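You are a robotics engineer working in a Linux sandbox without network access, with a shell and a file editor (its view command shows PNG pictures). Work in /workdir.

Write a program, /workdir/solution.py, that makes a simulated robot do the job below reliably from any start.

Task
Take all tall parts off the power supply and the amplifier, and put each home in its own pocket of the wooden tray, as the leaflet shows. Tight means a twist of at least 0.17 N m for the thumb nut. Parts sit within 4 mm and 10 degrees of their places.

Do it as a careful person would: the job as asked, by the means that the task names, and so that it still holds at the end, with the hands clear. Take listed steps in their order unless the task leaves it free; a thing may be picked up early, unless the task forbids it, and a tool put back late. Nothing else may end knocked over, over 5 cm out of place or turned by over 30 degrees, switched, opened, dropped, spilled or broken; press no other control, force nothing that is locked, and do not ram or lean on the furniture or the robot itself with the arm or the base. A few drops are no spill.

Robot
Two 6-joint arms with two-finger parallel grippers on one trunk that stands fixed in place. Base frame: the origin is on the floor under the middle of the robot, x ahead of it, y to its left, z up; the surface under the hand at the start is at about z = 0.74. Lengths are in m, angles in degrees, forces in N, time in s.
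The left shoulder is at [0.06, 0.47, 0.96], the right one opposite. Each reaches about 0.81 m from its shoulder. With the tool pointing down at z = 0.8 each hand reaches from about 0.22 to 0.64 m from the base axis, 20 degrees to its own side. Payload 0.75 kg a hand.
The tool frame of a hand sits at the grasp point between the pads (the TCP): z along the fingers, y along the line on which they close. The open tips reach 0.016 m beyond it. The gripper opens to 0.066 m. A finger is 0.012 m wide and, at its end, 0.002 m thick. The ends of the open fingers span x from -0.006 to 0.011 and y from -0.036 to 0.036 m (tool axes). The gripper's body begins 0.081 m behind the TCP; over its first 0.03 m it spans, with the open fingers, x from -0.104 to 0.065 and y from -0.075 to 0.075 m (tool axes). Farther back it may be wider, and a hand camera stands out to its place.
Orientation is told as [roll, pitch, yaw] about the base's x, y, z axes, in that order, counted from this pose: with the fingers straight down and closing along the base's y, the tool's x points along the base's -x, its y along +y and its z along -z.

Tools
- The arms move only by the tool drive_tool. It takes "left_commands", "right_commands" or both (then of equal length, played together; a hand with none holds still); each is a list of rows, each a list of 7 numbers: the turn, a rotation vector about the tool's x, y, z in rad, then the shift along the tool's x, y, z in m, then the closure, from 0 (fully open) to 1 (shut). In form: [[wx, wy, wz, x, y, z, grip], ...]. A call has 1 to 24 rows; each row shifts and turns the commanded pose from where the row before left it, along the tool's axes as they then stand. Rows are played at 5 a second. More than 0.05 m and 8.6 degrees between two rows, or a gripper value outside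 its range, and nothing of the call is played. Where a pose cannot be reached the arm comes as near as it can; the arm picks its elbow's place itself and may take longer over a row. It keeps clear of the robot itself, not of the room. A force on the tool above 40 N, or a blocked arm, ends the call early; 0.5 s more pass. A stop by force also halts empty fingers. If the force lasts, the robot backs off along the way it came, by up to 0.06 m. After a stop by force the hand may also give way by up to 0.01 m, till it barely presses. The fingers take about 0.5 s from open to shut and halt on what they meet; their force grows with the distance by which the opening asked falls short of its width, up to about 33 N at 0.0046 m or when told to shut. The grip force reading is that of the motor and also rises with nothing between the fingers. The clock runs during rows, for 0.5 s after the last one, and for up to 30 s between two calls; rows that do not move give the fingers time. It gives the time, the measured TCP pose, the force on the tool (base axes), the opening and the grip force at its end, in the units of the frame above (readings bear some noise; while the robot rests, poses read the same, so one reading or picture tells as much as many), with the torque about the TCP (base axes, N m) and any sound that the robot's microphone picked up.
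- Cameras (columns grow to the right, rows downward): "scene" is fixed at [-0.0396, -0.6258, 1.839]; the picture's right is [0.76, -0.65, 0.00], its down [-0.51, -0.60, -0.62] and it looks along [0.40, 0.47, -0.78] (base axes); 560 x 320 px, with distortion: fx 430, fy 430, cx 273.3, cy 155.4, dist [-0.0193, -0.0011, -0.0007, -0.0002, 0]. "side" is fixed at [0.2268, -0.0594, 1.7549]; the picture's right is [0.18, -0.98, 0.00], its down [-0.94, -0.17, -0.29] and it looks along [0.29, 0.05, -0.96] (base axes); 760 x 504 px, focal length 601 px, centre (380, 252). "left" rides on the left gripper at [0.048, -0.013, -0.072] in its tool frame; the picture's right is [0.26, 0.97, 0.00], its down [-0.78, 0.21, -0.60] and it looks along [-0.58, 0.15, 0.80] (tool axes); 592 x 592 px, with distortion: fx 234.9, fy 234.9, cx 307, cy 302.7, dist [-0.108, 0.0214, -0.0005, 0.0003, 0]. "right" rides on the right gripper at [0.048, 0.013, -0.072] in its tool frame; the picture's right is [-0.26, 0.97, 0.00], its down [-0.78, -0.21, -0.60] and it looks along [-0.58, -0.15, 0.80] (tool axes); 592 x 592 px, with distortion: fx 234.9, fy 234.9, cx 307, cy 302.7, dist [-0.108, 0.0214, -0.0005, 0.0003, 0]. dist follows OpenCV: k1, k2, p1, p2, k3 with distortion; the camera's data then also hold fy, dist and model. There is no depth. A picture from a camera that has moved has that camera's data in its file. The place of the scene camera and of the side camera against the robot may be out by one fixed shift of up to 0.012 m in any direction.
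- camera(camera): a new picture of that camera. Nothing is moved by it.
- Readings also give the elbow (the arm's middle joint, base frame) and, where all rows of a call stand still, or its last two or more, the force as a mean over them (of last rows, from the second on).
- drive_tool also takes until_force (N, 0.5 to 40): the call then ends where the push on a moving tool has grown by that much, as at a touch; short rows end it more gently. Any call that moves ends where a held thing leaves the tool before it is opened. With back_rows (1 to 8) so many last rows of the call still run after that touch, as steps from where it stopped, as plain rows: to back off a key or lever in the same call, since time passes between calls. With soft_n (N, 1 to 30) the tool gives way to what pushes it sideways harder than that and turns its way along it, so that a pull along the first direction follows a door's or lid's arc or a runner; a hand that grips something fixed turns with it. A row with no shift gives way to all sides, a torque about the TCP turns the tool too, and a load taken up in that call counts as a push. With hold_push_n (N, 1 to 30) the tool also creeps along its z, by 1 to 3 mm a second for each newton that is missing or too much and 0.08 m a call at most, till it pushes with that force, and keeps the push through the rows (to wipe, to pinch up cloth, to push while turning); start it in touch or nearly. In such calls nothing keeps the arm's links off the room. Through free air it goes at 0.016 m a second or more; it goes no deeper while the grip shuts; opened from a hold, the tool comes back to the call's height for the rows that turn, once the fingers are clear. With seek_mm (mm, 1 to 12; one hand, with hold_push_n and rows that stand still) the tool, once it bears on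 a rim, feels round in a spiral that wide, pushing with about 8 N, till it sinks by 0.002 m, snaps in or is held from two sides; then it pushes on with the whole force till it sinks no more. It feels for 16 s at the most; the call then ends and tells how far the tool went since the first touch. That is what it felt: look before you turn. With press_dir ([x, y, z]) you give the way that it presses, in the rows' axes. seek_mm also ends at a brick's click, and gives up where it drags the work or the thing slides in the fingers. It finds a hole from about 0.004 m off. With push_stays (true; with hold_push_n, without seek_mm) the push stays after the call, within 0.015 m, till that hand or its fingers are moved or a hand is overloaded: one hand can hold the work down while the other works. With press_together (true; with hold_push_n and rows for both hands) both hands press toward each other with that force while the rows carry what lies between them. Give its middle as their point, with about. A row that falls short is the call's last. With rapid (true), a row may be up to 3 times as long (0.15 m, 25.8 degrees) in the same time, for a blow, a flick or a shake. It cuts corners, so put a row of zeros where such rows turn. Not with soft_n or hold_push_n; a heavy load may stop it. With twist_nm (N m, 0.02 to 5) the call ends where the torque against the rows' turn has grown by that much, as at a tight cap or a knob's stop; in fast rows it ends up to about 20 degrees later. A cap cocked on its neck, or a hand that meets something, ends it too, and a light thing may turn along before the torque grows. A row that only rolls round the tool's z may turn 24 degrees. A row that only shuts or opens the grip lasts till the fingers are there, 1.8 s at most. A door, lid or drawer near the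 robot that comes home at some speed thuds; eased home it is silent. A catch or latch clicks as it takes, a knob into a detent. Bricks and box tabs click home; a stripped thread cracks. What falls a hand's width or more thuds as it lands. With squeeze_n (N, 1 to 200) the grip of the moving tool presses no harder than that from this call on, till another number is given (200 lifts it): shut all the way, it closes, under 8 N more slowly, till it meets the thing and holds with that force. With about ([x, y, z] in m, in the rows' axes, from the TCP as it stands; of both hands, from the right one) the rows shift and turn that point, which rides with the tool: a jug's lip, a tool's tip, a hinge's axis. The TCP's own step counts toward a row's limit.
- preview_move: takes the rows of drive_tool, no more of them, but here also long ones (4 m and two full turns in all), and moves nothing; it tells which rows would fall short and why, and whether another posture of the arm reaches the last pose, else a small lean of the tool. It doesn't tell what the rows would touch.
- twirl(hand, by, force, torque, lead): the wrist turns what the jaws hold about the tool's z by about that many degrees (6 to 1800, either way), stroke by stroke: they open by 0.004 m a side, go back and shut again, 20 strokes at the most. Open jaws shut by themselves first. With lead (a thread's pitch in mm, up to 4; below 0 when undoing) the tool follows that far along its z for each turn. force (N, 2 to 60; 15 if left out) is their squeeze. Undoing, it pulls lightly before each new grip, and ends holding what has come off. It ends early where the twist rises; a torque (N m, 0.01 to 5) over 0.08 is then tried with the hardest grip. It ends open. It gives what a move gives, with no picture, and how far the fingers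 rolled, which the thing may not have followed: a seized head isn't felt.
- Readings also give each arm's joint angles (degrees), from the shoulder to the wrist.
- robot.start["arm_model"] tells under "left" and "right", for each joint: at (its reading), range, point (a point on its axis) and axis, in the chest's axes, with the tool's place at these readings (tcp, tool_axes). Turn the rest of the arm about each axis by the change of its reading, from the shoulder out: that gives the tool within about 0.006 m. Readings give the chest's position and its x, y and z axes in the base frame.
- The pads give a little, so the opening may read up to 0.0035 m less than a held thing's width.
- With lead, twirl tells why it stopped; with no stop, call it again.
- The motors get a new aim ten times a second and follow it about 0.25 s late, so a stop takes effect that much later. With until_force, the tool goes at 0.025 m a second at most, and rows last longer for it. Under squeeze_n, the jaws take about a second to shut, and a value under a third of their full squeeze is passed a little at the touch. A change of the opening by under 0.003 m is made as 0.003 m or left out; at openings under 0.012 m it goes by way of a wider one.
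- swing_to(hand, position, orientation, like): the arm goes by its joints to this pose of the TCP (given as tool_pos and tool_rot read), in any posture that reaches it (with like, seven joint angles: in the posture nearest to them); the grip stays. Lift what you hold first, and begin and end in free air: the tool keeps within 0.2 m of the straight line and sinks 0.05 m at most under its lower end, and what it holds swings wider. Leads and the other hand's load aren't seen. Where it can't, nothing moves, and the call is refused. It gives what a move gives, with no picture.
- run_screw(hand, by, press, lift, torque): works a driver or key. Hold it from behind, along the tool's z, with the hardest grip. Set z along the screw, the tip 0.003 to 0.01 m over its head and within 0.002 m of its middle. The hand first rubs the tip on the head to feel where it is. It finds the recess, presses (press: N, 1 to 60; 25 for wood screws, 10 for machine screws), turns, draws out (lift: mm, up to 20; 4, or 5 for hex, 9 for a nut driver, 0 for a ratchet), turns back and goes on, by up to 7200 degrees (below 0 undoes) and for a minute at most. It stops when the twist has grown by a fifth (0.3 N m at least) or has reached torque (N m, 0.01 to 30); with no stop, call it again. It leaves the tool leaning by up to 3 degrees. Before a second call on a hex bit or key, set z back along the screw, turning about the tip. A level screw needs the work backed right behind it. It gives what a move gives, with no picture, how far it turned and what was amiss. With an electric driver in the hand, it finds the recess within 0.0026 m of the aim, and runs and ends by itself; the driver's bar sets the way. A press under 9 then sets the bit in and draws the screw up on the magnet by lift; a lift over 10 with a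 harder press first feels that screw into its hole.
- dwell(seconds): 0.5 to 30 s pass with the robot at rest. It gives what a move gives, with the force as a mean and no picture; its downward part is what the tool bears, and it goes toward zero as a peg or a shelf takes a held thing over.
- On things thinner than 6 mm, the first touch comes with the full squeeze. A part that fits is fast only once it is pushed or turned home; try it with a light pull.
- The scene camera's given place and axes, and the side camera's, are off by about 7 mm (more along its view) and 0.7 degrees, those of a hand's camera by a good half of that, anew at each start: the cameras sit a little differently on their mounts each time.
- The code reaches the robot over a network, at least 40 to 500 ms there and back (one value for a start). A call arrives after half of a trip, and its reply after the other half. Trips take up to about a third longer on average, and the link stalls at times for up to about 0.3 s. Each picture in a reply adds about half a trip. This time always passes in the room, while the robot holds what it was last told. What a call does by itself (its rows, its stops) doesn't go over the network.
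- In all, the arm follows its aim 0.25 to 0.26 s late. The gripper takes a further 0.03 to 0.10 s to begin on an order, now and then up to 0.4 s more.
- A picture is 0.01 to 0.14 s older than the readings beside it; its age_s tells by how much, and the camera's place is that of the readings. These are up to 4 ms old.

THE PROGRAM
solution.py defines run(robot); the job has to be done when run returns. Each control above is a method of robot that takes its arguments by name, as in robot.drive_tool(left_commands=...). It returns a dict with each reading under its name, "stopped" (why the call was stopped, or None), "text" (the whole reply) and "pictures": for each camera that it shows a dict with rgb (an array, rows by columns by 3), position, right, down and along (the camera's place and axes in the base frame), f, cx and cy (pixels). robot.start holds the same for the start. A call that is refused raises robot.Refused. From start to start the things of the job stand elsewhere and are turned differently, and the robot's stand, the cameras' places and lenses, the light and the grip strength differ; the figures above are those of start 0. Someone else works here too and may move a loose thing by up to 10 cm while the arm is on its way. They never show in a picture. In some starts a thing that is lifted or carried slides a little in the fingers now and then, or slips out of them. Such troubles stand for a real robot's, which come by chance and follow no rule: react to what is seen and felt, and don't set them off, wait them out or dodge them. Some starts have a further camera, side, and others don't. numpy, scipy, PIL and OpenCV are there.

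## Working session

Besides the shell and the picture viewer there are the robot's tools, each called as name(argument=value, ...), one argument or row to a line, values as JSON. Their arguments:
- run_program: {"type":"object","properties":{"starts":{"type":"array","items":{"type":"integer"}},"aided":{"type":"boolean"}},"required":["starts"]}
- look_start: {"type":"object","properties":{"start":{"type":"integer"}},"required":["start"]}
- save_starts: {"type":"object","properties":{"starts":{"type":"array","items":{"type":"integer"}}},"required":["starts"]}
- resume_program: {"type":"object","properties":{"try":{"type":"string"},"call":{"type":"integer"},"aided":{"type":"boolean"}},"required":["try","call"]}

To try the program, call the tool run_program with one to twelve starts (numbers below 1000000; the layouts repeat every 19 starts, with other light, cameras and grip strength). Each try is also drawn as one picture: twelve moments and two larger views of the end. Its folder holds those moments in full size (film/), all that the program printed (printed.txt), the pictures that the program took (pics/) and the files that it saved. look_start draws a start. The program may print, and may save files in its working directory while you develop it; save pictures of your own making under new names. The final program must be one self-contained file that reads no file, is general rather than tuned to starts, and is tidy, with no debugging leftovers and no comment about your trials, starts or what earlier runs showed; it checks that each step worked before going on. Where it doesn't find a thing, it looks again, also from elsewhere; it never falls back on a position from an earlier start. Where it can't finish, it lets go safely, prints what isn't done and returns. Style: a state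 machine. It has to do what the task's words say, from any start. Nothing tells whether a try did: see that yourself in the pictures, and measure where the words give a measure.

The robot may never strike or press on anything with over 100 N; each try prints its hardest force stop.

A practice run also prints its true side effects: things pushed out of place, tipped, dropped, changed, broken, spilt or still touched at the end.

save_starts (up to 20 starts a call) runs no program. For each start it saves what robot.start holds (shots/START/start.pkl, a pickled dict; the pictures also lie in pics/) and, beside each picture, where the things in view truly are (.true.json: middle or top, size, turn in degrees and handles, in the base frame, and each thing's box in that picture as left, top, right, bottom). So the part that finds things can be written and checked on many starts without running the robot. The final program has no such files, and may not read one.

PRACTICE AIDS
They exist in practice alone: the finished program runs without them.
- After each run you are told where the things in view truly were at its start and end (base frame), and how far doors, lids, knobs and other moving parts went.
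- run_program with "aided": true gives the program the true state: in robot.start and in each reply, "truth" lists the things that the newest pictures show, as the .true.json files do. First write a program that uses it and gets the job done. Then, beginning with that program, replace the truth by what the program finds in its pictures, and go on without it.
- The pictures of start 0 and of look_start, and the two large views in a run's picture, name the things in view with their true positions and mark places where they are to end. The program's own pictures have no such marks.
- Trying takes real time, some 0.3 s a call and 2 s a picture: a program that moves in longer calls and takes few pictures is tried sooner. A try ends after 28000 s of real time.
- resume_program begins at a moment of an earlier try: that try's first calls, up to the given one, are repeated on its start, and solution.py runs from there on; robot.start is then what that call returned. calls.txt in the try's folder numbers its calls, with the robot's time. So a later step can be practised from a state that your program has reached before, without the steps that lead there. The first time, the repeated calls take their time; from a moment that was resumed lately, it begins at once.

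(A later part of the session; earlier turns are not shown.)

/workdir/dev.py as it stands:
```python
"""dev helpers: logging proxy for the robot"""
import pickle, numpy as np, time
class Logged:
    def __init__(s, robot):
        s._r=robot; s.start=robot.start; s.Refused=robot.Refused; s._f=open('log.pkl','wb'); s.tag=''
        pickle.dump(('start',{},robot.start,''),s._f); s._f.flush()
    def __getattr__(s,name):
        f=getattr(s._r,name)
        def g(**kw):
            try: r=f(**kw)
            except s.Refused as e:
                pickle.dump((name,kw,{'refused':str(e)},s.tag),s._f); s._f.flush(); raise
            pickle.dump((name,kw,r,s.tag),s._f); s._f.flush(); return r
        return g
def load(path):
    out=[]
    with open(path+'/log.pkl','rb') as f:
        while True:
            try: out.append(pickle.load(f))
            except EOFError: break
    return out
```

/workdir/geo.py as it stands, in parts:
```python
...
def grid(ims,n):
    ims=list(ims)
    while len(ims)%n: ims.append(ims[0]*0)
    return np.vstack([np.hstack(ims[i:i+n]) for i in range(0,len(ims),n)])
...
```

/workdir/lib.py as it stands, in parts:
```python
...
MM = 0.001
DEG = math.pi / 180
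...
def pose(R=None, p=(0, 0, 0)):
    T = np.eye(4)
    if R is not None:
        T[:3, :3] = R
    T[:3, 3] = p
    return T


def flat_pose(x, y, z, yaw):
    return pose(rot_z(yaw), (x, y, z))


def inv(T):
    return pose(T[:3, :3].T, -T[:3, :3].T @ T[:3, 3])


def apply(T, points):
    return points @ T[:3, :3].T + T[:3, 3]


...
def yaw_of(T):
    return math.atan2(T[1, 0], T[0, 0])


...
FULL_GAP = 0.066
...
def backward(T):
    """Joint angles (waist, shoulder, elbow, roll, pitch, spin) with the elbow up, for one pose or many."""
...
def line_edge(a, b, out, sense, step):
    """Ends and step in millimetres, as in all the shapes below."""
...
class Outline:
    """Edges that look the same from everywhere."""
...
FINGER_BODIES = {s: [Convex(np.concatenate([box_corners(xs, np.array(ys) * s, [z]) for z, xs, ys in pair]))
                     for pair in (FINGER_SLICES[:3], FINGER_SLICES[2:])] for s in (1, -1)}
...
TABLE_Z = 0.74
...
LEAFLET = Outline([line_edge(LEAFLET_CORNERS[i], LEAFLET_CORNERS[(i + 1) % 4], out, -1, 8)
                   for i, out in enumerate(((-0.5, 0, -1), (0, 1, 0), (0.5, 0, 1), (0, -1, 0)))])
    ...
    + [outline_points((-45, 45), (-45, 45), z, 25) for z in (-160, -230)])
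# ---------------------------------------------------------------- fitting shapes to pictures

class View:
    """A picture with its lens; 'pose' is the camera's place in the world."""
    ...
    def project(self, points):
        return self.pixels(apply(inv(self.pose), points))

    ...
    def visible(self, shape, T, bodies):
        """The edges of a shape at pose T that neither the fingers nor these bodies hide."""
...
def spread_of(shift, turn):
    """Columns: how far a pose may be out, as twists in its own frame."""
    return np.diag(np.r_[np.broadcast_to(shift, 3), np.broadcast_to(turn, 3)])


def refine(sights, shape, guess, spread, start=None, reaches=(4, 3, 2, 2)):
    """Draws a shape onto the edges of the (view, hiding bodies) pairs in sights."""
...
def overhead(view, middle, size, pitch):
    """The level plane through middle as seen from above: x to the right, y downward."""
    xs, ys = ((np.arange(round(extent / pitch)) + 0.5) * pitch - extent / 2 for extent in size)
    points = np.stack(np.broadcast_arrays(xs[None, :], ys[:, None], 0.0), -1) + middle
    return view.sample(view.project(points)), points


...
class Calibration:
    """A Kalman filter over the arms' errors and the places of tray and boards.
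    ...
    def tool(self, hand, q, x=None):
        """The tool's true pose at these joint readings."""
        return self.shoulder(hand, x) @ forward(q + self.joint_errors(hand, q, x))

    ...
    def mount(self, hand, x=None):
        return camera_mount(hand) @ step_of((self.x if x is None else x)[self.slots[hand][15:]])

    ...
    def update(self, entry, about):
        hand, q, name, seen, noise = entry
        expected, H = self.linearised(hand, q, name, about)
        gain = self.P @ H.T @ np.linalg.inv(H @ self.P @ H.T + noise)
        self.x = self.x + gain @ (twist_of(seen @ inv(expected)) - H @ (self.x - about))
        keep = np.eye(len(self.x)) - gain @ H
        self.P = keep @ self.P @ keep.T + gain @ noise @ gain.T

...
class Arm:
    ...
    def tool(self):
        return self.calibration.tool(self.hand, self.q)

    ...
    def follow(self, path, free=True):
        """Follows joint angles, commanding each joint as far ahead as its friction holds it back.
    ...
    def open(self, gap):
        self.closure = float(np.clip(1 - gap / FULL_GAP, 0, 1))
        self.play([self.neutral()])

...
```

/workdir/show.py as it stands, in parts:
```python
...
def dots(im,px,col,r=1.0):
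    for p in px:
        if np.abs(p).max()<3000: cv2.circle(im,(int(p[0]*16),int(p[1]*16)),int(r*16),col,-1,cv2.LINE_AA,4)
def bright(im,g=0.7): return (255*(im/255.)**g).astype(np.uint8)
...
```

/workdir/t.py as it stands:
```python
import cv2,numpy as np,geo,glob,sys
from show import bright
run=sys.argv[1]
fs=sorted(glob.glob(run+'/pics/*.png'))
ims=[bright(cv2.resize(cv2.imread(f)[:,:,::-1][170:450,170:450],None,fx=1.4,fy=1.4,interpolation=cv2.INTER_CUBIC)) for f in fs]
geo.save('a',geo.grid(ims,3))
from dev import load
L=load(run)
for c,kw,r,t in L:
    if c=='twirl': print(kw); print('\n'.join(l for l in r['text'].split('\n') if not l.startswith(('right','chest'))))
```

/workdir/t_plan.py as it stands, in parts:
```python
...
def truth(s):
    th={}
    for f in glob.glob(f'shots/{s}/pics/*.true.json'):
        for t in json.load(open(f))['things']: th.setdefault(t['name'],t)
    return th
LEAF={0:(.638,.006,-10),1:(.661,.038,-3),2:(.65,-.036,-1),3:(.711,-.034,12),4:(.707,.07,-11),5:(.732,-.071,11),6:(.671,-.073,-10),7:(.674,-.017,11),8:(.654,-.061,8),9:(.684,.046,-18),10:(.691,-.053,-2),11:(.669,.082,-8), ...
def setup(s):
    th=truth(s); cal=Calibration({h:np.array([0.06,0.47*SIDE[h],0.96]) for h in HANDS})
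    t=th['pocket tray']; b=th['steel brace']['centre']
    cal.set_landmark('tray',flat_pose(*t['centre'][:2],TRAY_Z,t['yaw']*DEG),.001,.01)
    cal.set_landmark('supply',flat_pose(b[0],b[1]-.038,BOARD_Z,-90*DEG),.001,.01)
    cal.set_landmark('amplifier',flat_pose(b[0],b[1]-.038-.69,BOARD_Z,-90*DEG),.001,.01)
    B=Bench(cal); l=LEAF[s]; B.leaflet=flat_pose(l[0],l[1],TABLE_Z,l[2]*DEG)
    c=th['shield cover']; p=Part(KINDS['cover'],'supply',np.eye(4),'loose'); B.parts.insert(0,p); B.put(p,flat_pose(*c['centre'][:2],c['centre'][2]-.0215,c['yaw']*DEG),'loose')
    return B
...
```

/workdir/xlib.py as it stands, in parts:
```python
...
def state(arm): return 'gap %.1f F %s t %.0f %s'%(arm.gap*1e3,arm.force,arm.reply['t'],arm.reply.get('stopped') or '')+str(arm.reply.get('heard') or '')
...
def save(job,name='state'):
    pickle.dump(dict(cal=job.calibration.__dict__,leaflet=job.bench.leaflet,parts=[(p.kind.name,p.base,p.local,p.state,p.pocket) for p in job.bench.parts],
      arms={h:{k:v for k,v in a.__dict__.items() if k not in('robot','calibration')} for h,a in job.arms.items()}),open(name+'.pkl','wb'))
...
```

```bash
cd /workdir && head -14 runs/011_start0/printed.txt | cut -c1-130; python3 t.py runs/011_start0
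```

```text
[-10.9  40.   75.3   2.1  66.  149.8]
    at miss [0.  0.5 1.9] dq [ 0.08 -0.55  0.64 -0.07 -0.62  0.4 ] gap 33.8 F [11.9 -2.1 -3.1] t 101 
    shut miss [0.  0.7 2.1] dq [ 0.1  -0.58  0.65 -0.07 -0.6   0.43] gap 23.0 F [ 1.9 -0.8  0.4] t 103 
    spun miss [0.3 1.1 2.3] dq [ 0.04 -0.28  0.04  0.22  0.1   0.09] gap 23.0 F [ 5.3 -0.7  0.7] t 113 
pull [-0.4 -0.1  1.8] gap 23.0 F [ -7.8   2.  -19.4] t 115 
    at miss [ 3.9 -0.9  2.6] dq [-0.04  0.14 -0.8   0.06  0.1   0.05] gap 36.0 F [-1.5  0.8 -6.7] t 131 
    shut miss [3.7 2.  2.8] dq [ 0.22  0.13 -0.83  0.19  0.33  0.06] gap 23.0 F [-13.6   4.5   0. ] t 132 
    spun miss [ 3.  -1.3  3.1] dq [-0.05 -0.39  0.08 -0.09 -0.69 -0.29] gap 23.0 F [17.7 -3.  -2.2] t 143 
pull [-0.2 -0.1  1.2] gap 23.0 F [  0.7   1.  -18.7] t 144 
    at miss [ 0.5 -0.1  0.2] dq [ 0.    0.06 -0.16 -0.02  0.08 -0.07] gap 36.0 F [16.  -3.9 -4.3] t 160 
    shut miss [-0.2  0.5 -0.2] dq [ 0.   -0.08  0.19  0.13 -0.16 -0.15] gap 23.0 F [-1.8  1.4  1.1] t 161 
    spun miss [-0.1  1.2  0.6] dq [ 0.02 -0.14  0.14  0.27 -0.04 -0.35] gap 23.0 F [12.4 -1.2  0.3] t 172 
pull [-0.3 -0.2  0.3] gap 23.0 F [ -1.4   0.6 -17.1] t 173 
    at miss [-0.1 -0.5 -0.4] dq [-0.09  0.06 -0.03  0.08  0.   -0.01] gap 36.0 F [ 6.3 -1.5 -4.9] t 189 
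```

View /workdir/v/a.png

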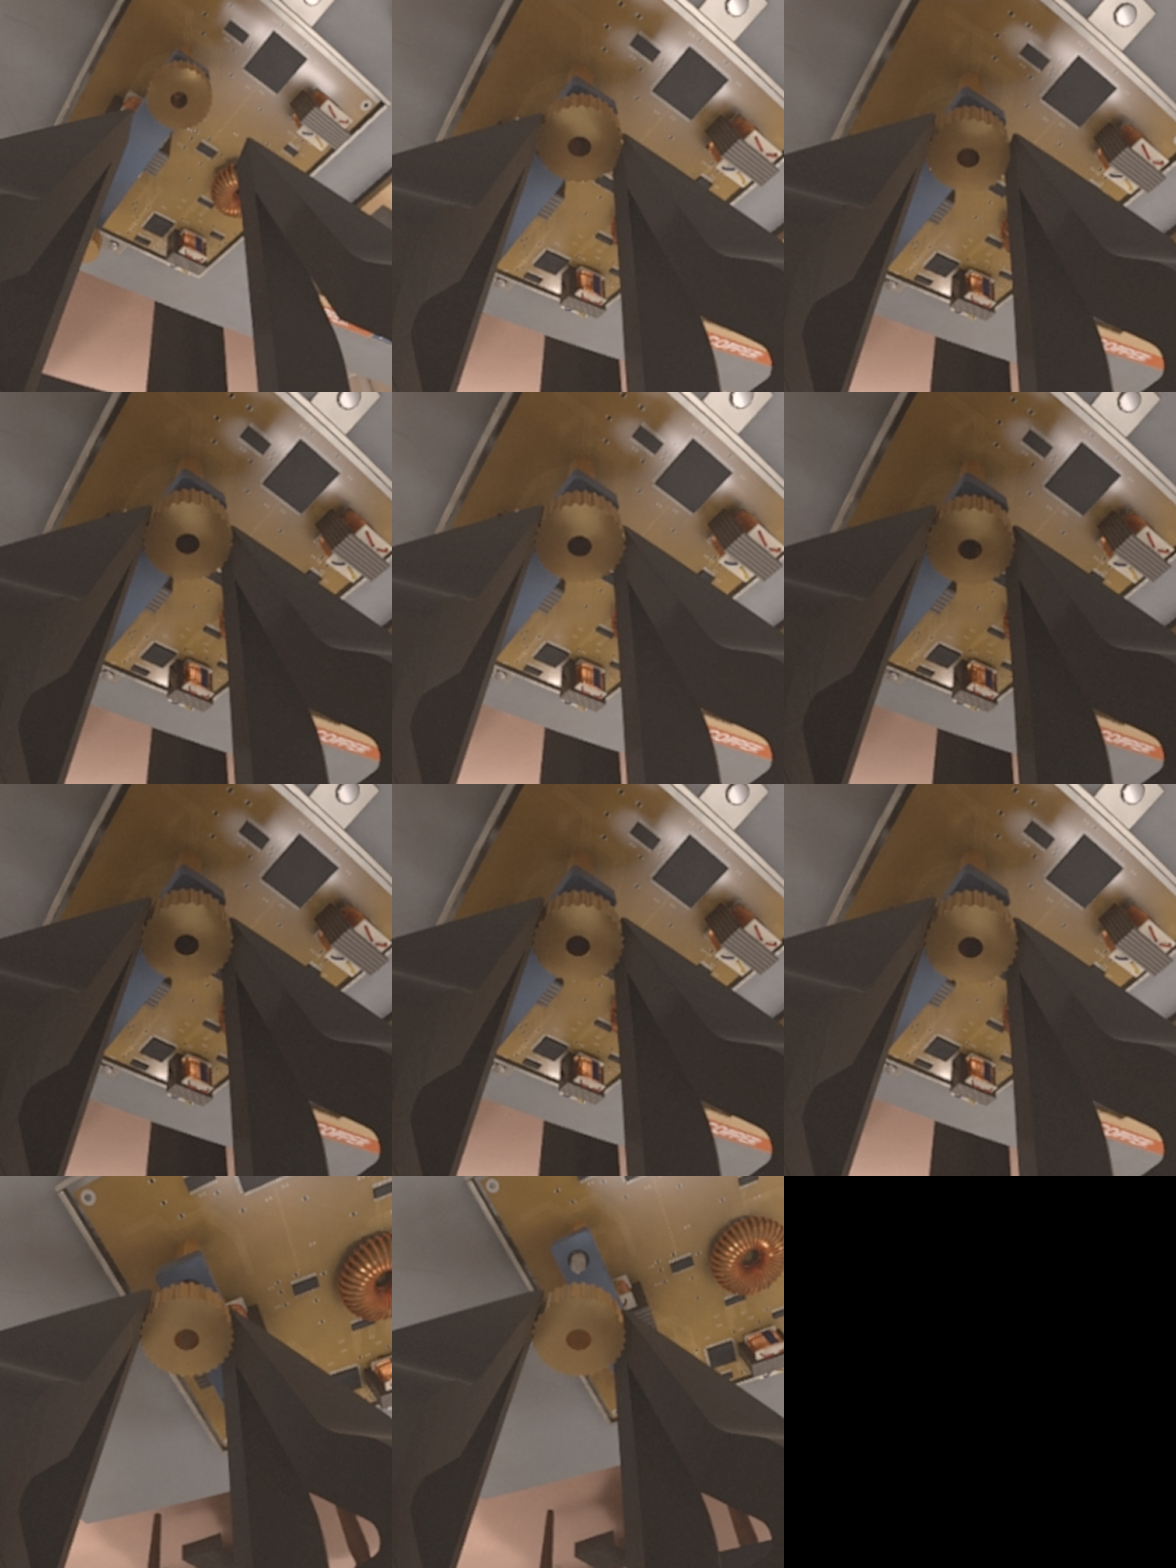

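```bash
cd /workdir
cat > t.py <<'E'
from lib import *
import pickle,geo,json
from show import dots,bright
from t_plan import truth,LEAF
ims=[]
for s in range(19):
    st=pickle.load(open(f'shots/{s}/start.pkl','rb')); v=View(st['pictures']['scene']); b=truth(s)['steel brace']['centre']
    im,pts=overhead(v,np.array([0.62,0,TABLE_Z]),(0.8,1.4),0.005); im=np.ascontiguousarray(bright(im))
    def px(x,y): return (int((x-0.22)/.005),int((y+0.7)/.005))
    x0=b[0]-.165; y0=b[1]-.383
    cv2.rectangle(im,px(x0,y0-.6),px(x0+.65,y0+.6),(0,255,0),1); cv2.putText(im,str(s),(2,12),0,.45,(255,255,0))
    ims.append(im)
geo.save('a',geo.grid(ims,7))
E
python3 t.py; cat mk_views.py | head -40
```

```text
from lib import *
import pickle
from dev import load
def tool_read(r,h):
    return pose(Rotation.from_euler('xyz',r[h+'_tool_rot'],degrees=True).as_matrix()@FINGERS_DOWN,r[h+'_tool_pos'])
out=[]
for run in ('runs/004_start7','runs/004_start17'):
    L=load(run); st=L[0][2]
    sh={h:np.array([0.06,0.47*SIDE[h],0.96]) for h in HANDS}
    given={h:pose(camera_mount(h)[:3,:3],(inv(tool_read(st,h))@View(st['pictures'][h]).pose)[:3,3]) for h in HANDS}
    tr={}
    for c,kw,r,tag in L:
        t=r.get('truth')
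        if t:
            for th in (t['things'] if isinstance(t,dict) else t): tr.setdefault(th['name'],th)
    cal=Calibration(sh)
    t=tr['pocket tray']; w=tr['wide ring coil']['centre']; a=tr['short cooling block']['centre']
    true={'tray':flat_pose(*t['centre'][:2],TRAY_Z,t['yaw']*DEG),'supply':flat_pose(w[0],w[1]+.045,BOARD_Z,-90*DEG),'amplifier':flat_pose(a[0]+.045,a[1],BOARD_Z,-90*DEG)}
    for n in true: cal.set_landmark(n,true[n],0.002,.5*DEG)
    first=set(); vs=[]
    for i,(c,kw,r,tag) in enumerate(L):
        if c=='camera' and kw['camera'] in HANDS and tag=='view':
            h=kw['camera']; v=View(r['pictures'][h]); T=v.pose@inv(given[h]); q=backward(shifted(T,-sh[h])); v.pose=np.eye(4)
            if h not in first:
                first.add(h); seen,spread=cal.expect(h,q,'fingers'); f=search([(v,[])],finger_shape(FULL_GAP),seen,spread); cal.learn(h,q,'fingers',f.pose,f.information)
            own=None
            for name in ('tray',BOARD_OF[h]):
                seen,spread=cal.expect(h,q,name)
                M=inv(cal.mount(h)); v.fingers=[(b,M@pose(None,(0,s*FULL_GAP/2,0)),3*MM) for s in (1,-1) for b in FINGER_BODIES[s]]
                if len(v.visible(LANDMARKS[name],seen,[]))<80: continue
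                f=search([(v,[])],LANDMARKS[name],seen,spread)
                if f.support>.35:
                    cal.learn(h,q,name,f.pose,f.information)
                    if name!='tray': own=f.pose
            if len(cal.history)<12: cal.reconsider()
            vs.append((h,q,r['pictures'][h],own))
    cal.reconsider()
    for h,q,p,own in vs:
        C=cal.tool(h,q)@cal.mount(h)
        if own is not None: C=cal.landmark(BOARD_OF[h])@inv(own)
```

View /workdir/v/a.png

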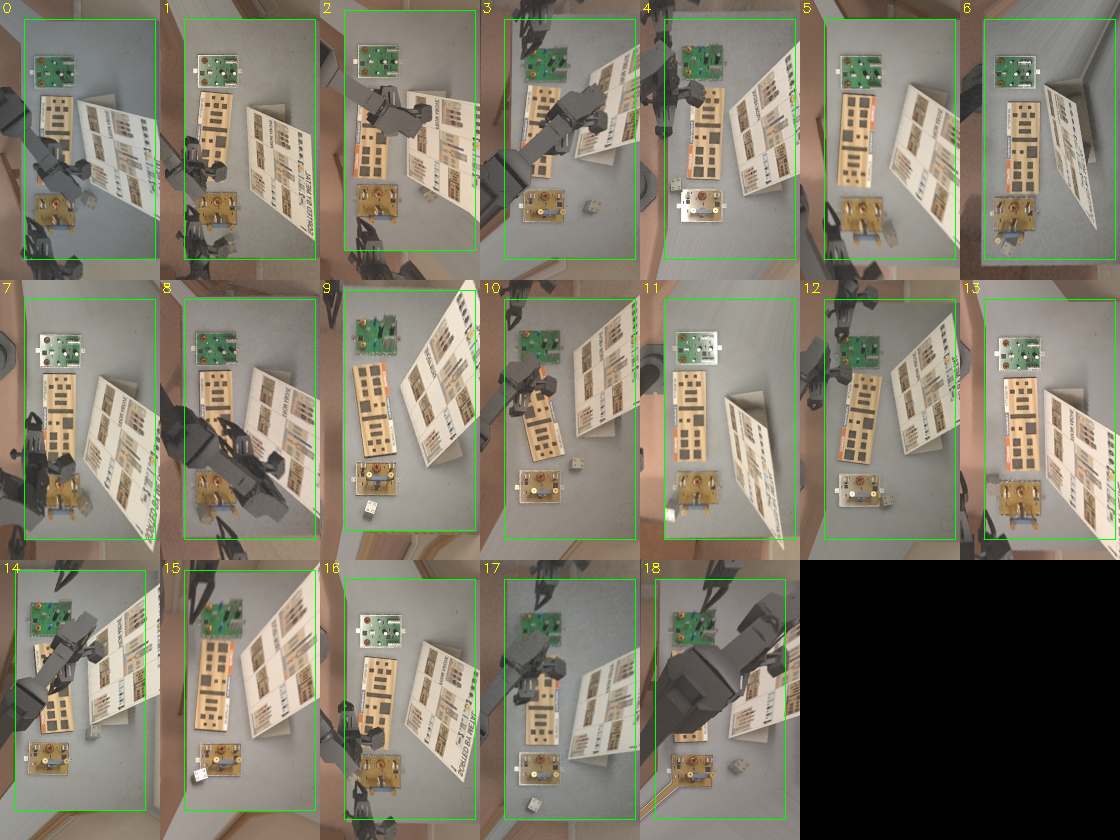

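```bash
cd /workdir && cat > t.py <<'E'
from lib import *
import pickle,geo,json
from show import dots,bright
from dev import load
d=pickle.load(open('runs/006_start0/state.pkl','rb'))
cal=Calibration.__new__(Calibration); cal.__dict__.update(d['cal'])
ims=[]
for c,kw,r,t in load('runs/006_start0')[:43]:
    if c=='camera':
        h=kw['camera']; v=View(r['pictures'][h]); a=d['arms'][h]
        q=backward(inv(a['shoulder'])@v.pose@inv(a['given_mount'])); v.pose=cal.tool(h,q)@cal.mount(h)
        im=bright(v.rgb).copy()
        for T,col in ((d['leaflet'],(0,255,0)),(flat_pose(.638,.006,TABLE_Z,-10*DEG),(255,0,0))):
            dots(im,v.project(apply(T,v.visible(LEAFLET,T,[]).at)),col,2)
        ims.append(cv2.resize(im,None,fx=.5,fy=.5,interpolation=cv2.INTER_AREA))
geo.save('a',geo.grid(ims[:5]+ims[9:14],5))
E
python3 t.py
```

```text
(no output)
```

View /workdir/v/a.png

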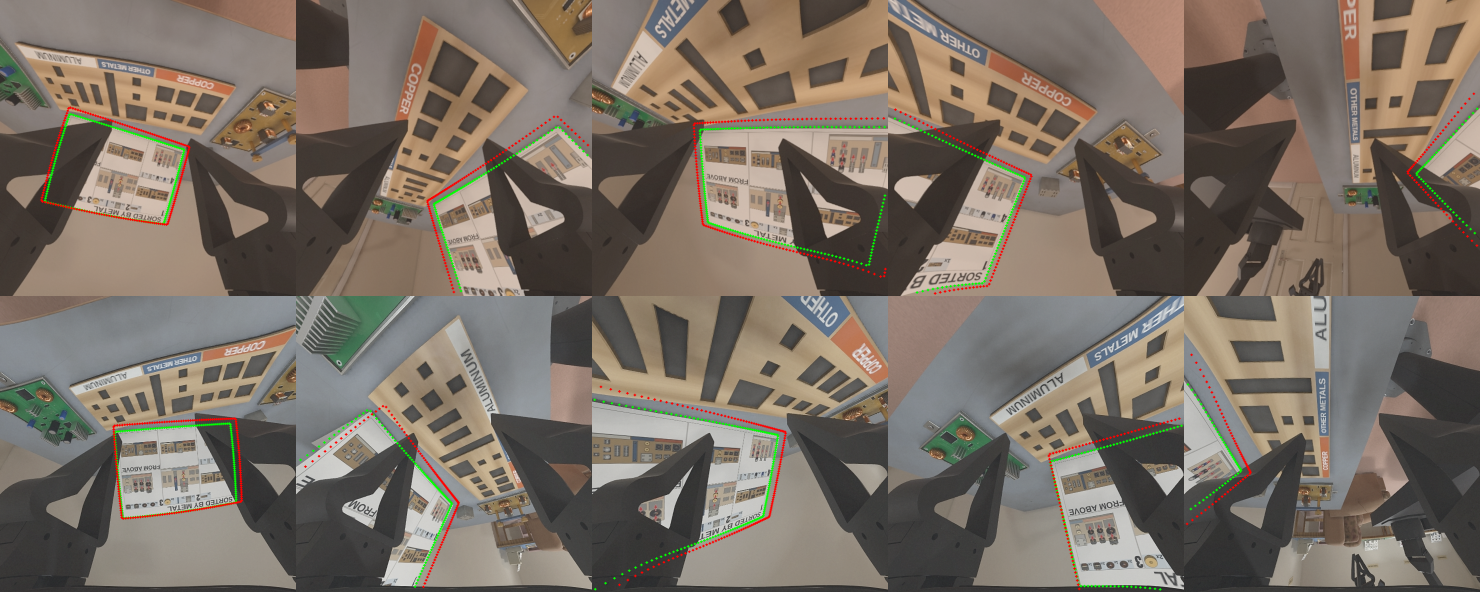

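```bash
cd /workdir && cat > t.py <<'E'
from lib import *
import pickle,geo,json
from dev import load
from scipy.optimize import minimize
d=pickle.load(open('runs/006_start0/state.pkl','rb'))
cal=Calibration.__new__(Calibration); cal.__dict__.update(d['cal'])
vs=[]
for c,kw,r,t in load('runs/006_start0')[:43]:
    if c=='camera':
        h=kw['camera']; v=View(r['pictures'][h]); a=d['arms'][h]
        q=backward(inv(a['shoulder'])@v.pose@inv(a['given_mount'])); v.tool=cal.tool(h,q); v.pose=v.tool@cal.mount(h)
        v.fingers=[(b,v.tool@pose(None,(0,s*FULL_GAP/2,0)),1.5*MM) for s in (1,-1) for b in FINGER_BODIES[s]]
        vs.append(v)
T=d['leaflet']
def shape(p):
    w,tx,tz,bz=p; C=[(0,-w,bz),(0,w,bz),(tx,w,tz),(tx,-w,tz)]
    return Outline([line_edge(C[i],C[(i+1)%4],o,-1,8) for i,o in enumerate(((-0.5,0,-1),(0,1,0),(0.5,0,1),(0,-1,0)))])
vs=[v for v in vs if len(v.visible(LEAFLET,T,[]))>40]; print(len(vs))
sp=spread_of([0.025,0.035,0],[0,0,7*DEG])[:,[0,1,5]]
def f(p):
    return refine([(v,[]) for v in vs],shape(p),T,sp,reaches=(9,6,4,3,2))
r=minimize(lambda p:-f(p).support,[212,141,266,0.],method='Nelder-Mead',options=dict(initial_simplex=np.array([212,141,266,0.])+np.r_[np.zeros((1,4)),np.eye(4)*6],maxfev=120))
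F=f(r.x); print(r.x,F.support,F.pose[:3,3],yaw_of(F.pose)/DEG)
E
time python3 t.py
```

```text
11
[209.8640574  148.45499452 265.97939865   6.02225494] 0.6768365387369422 [ 0.66040958 -0.00240415  0.74      ] -9.296150874617135
real	0m8.387s
user	0m8.385s
sys	0m0.142s
```

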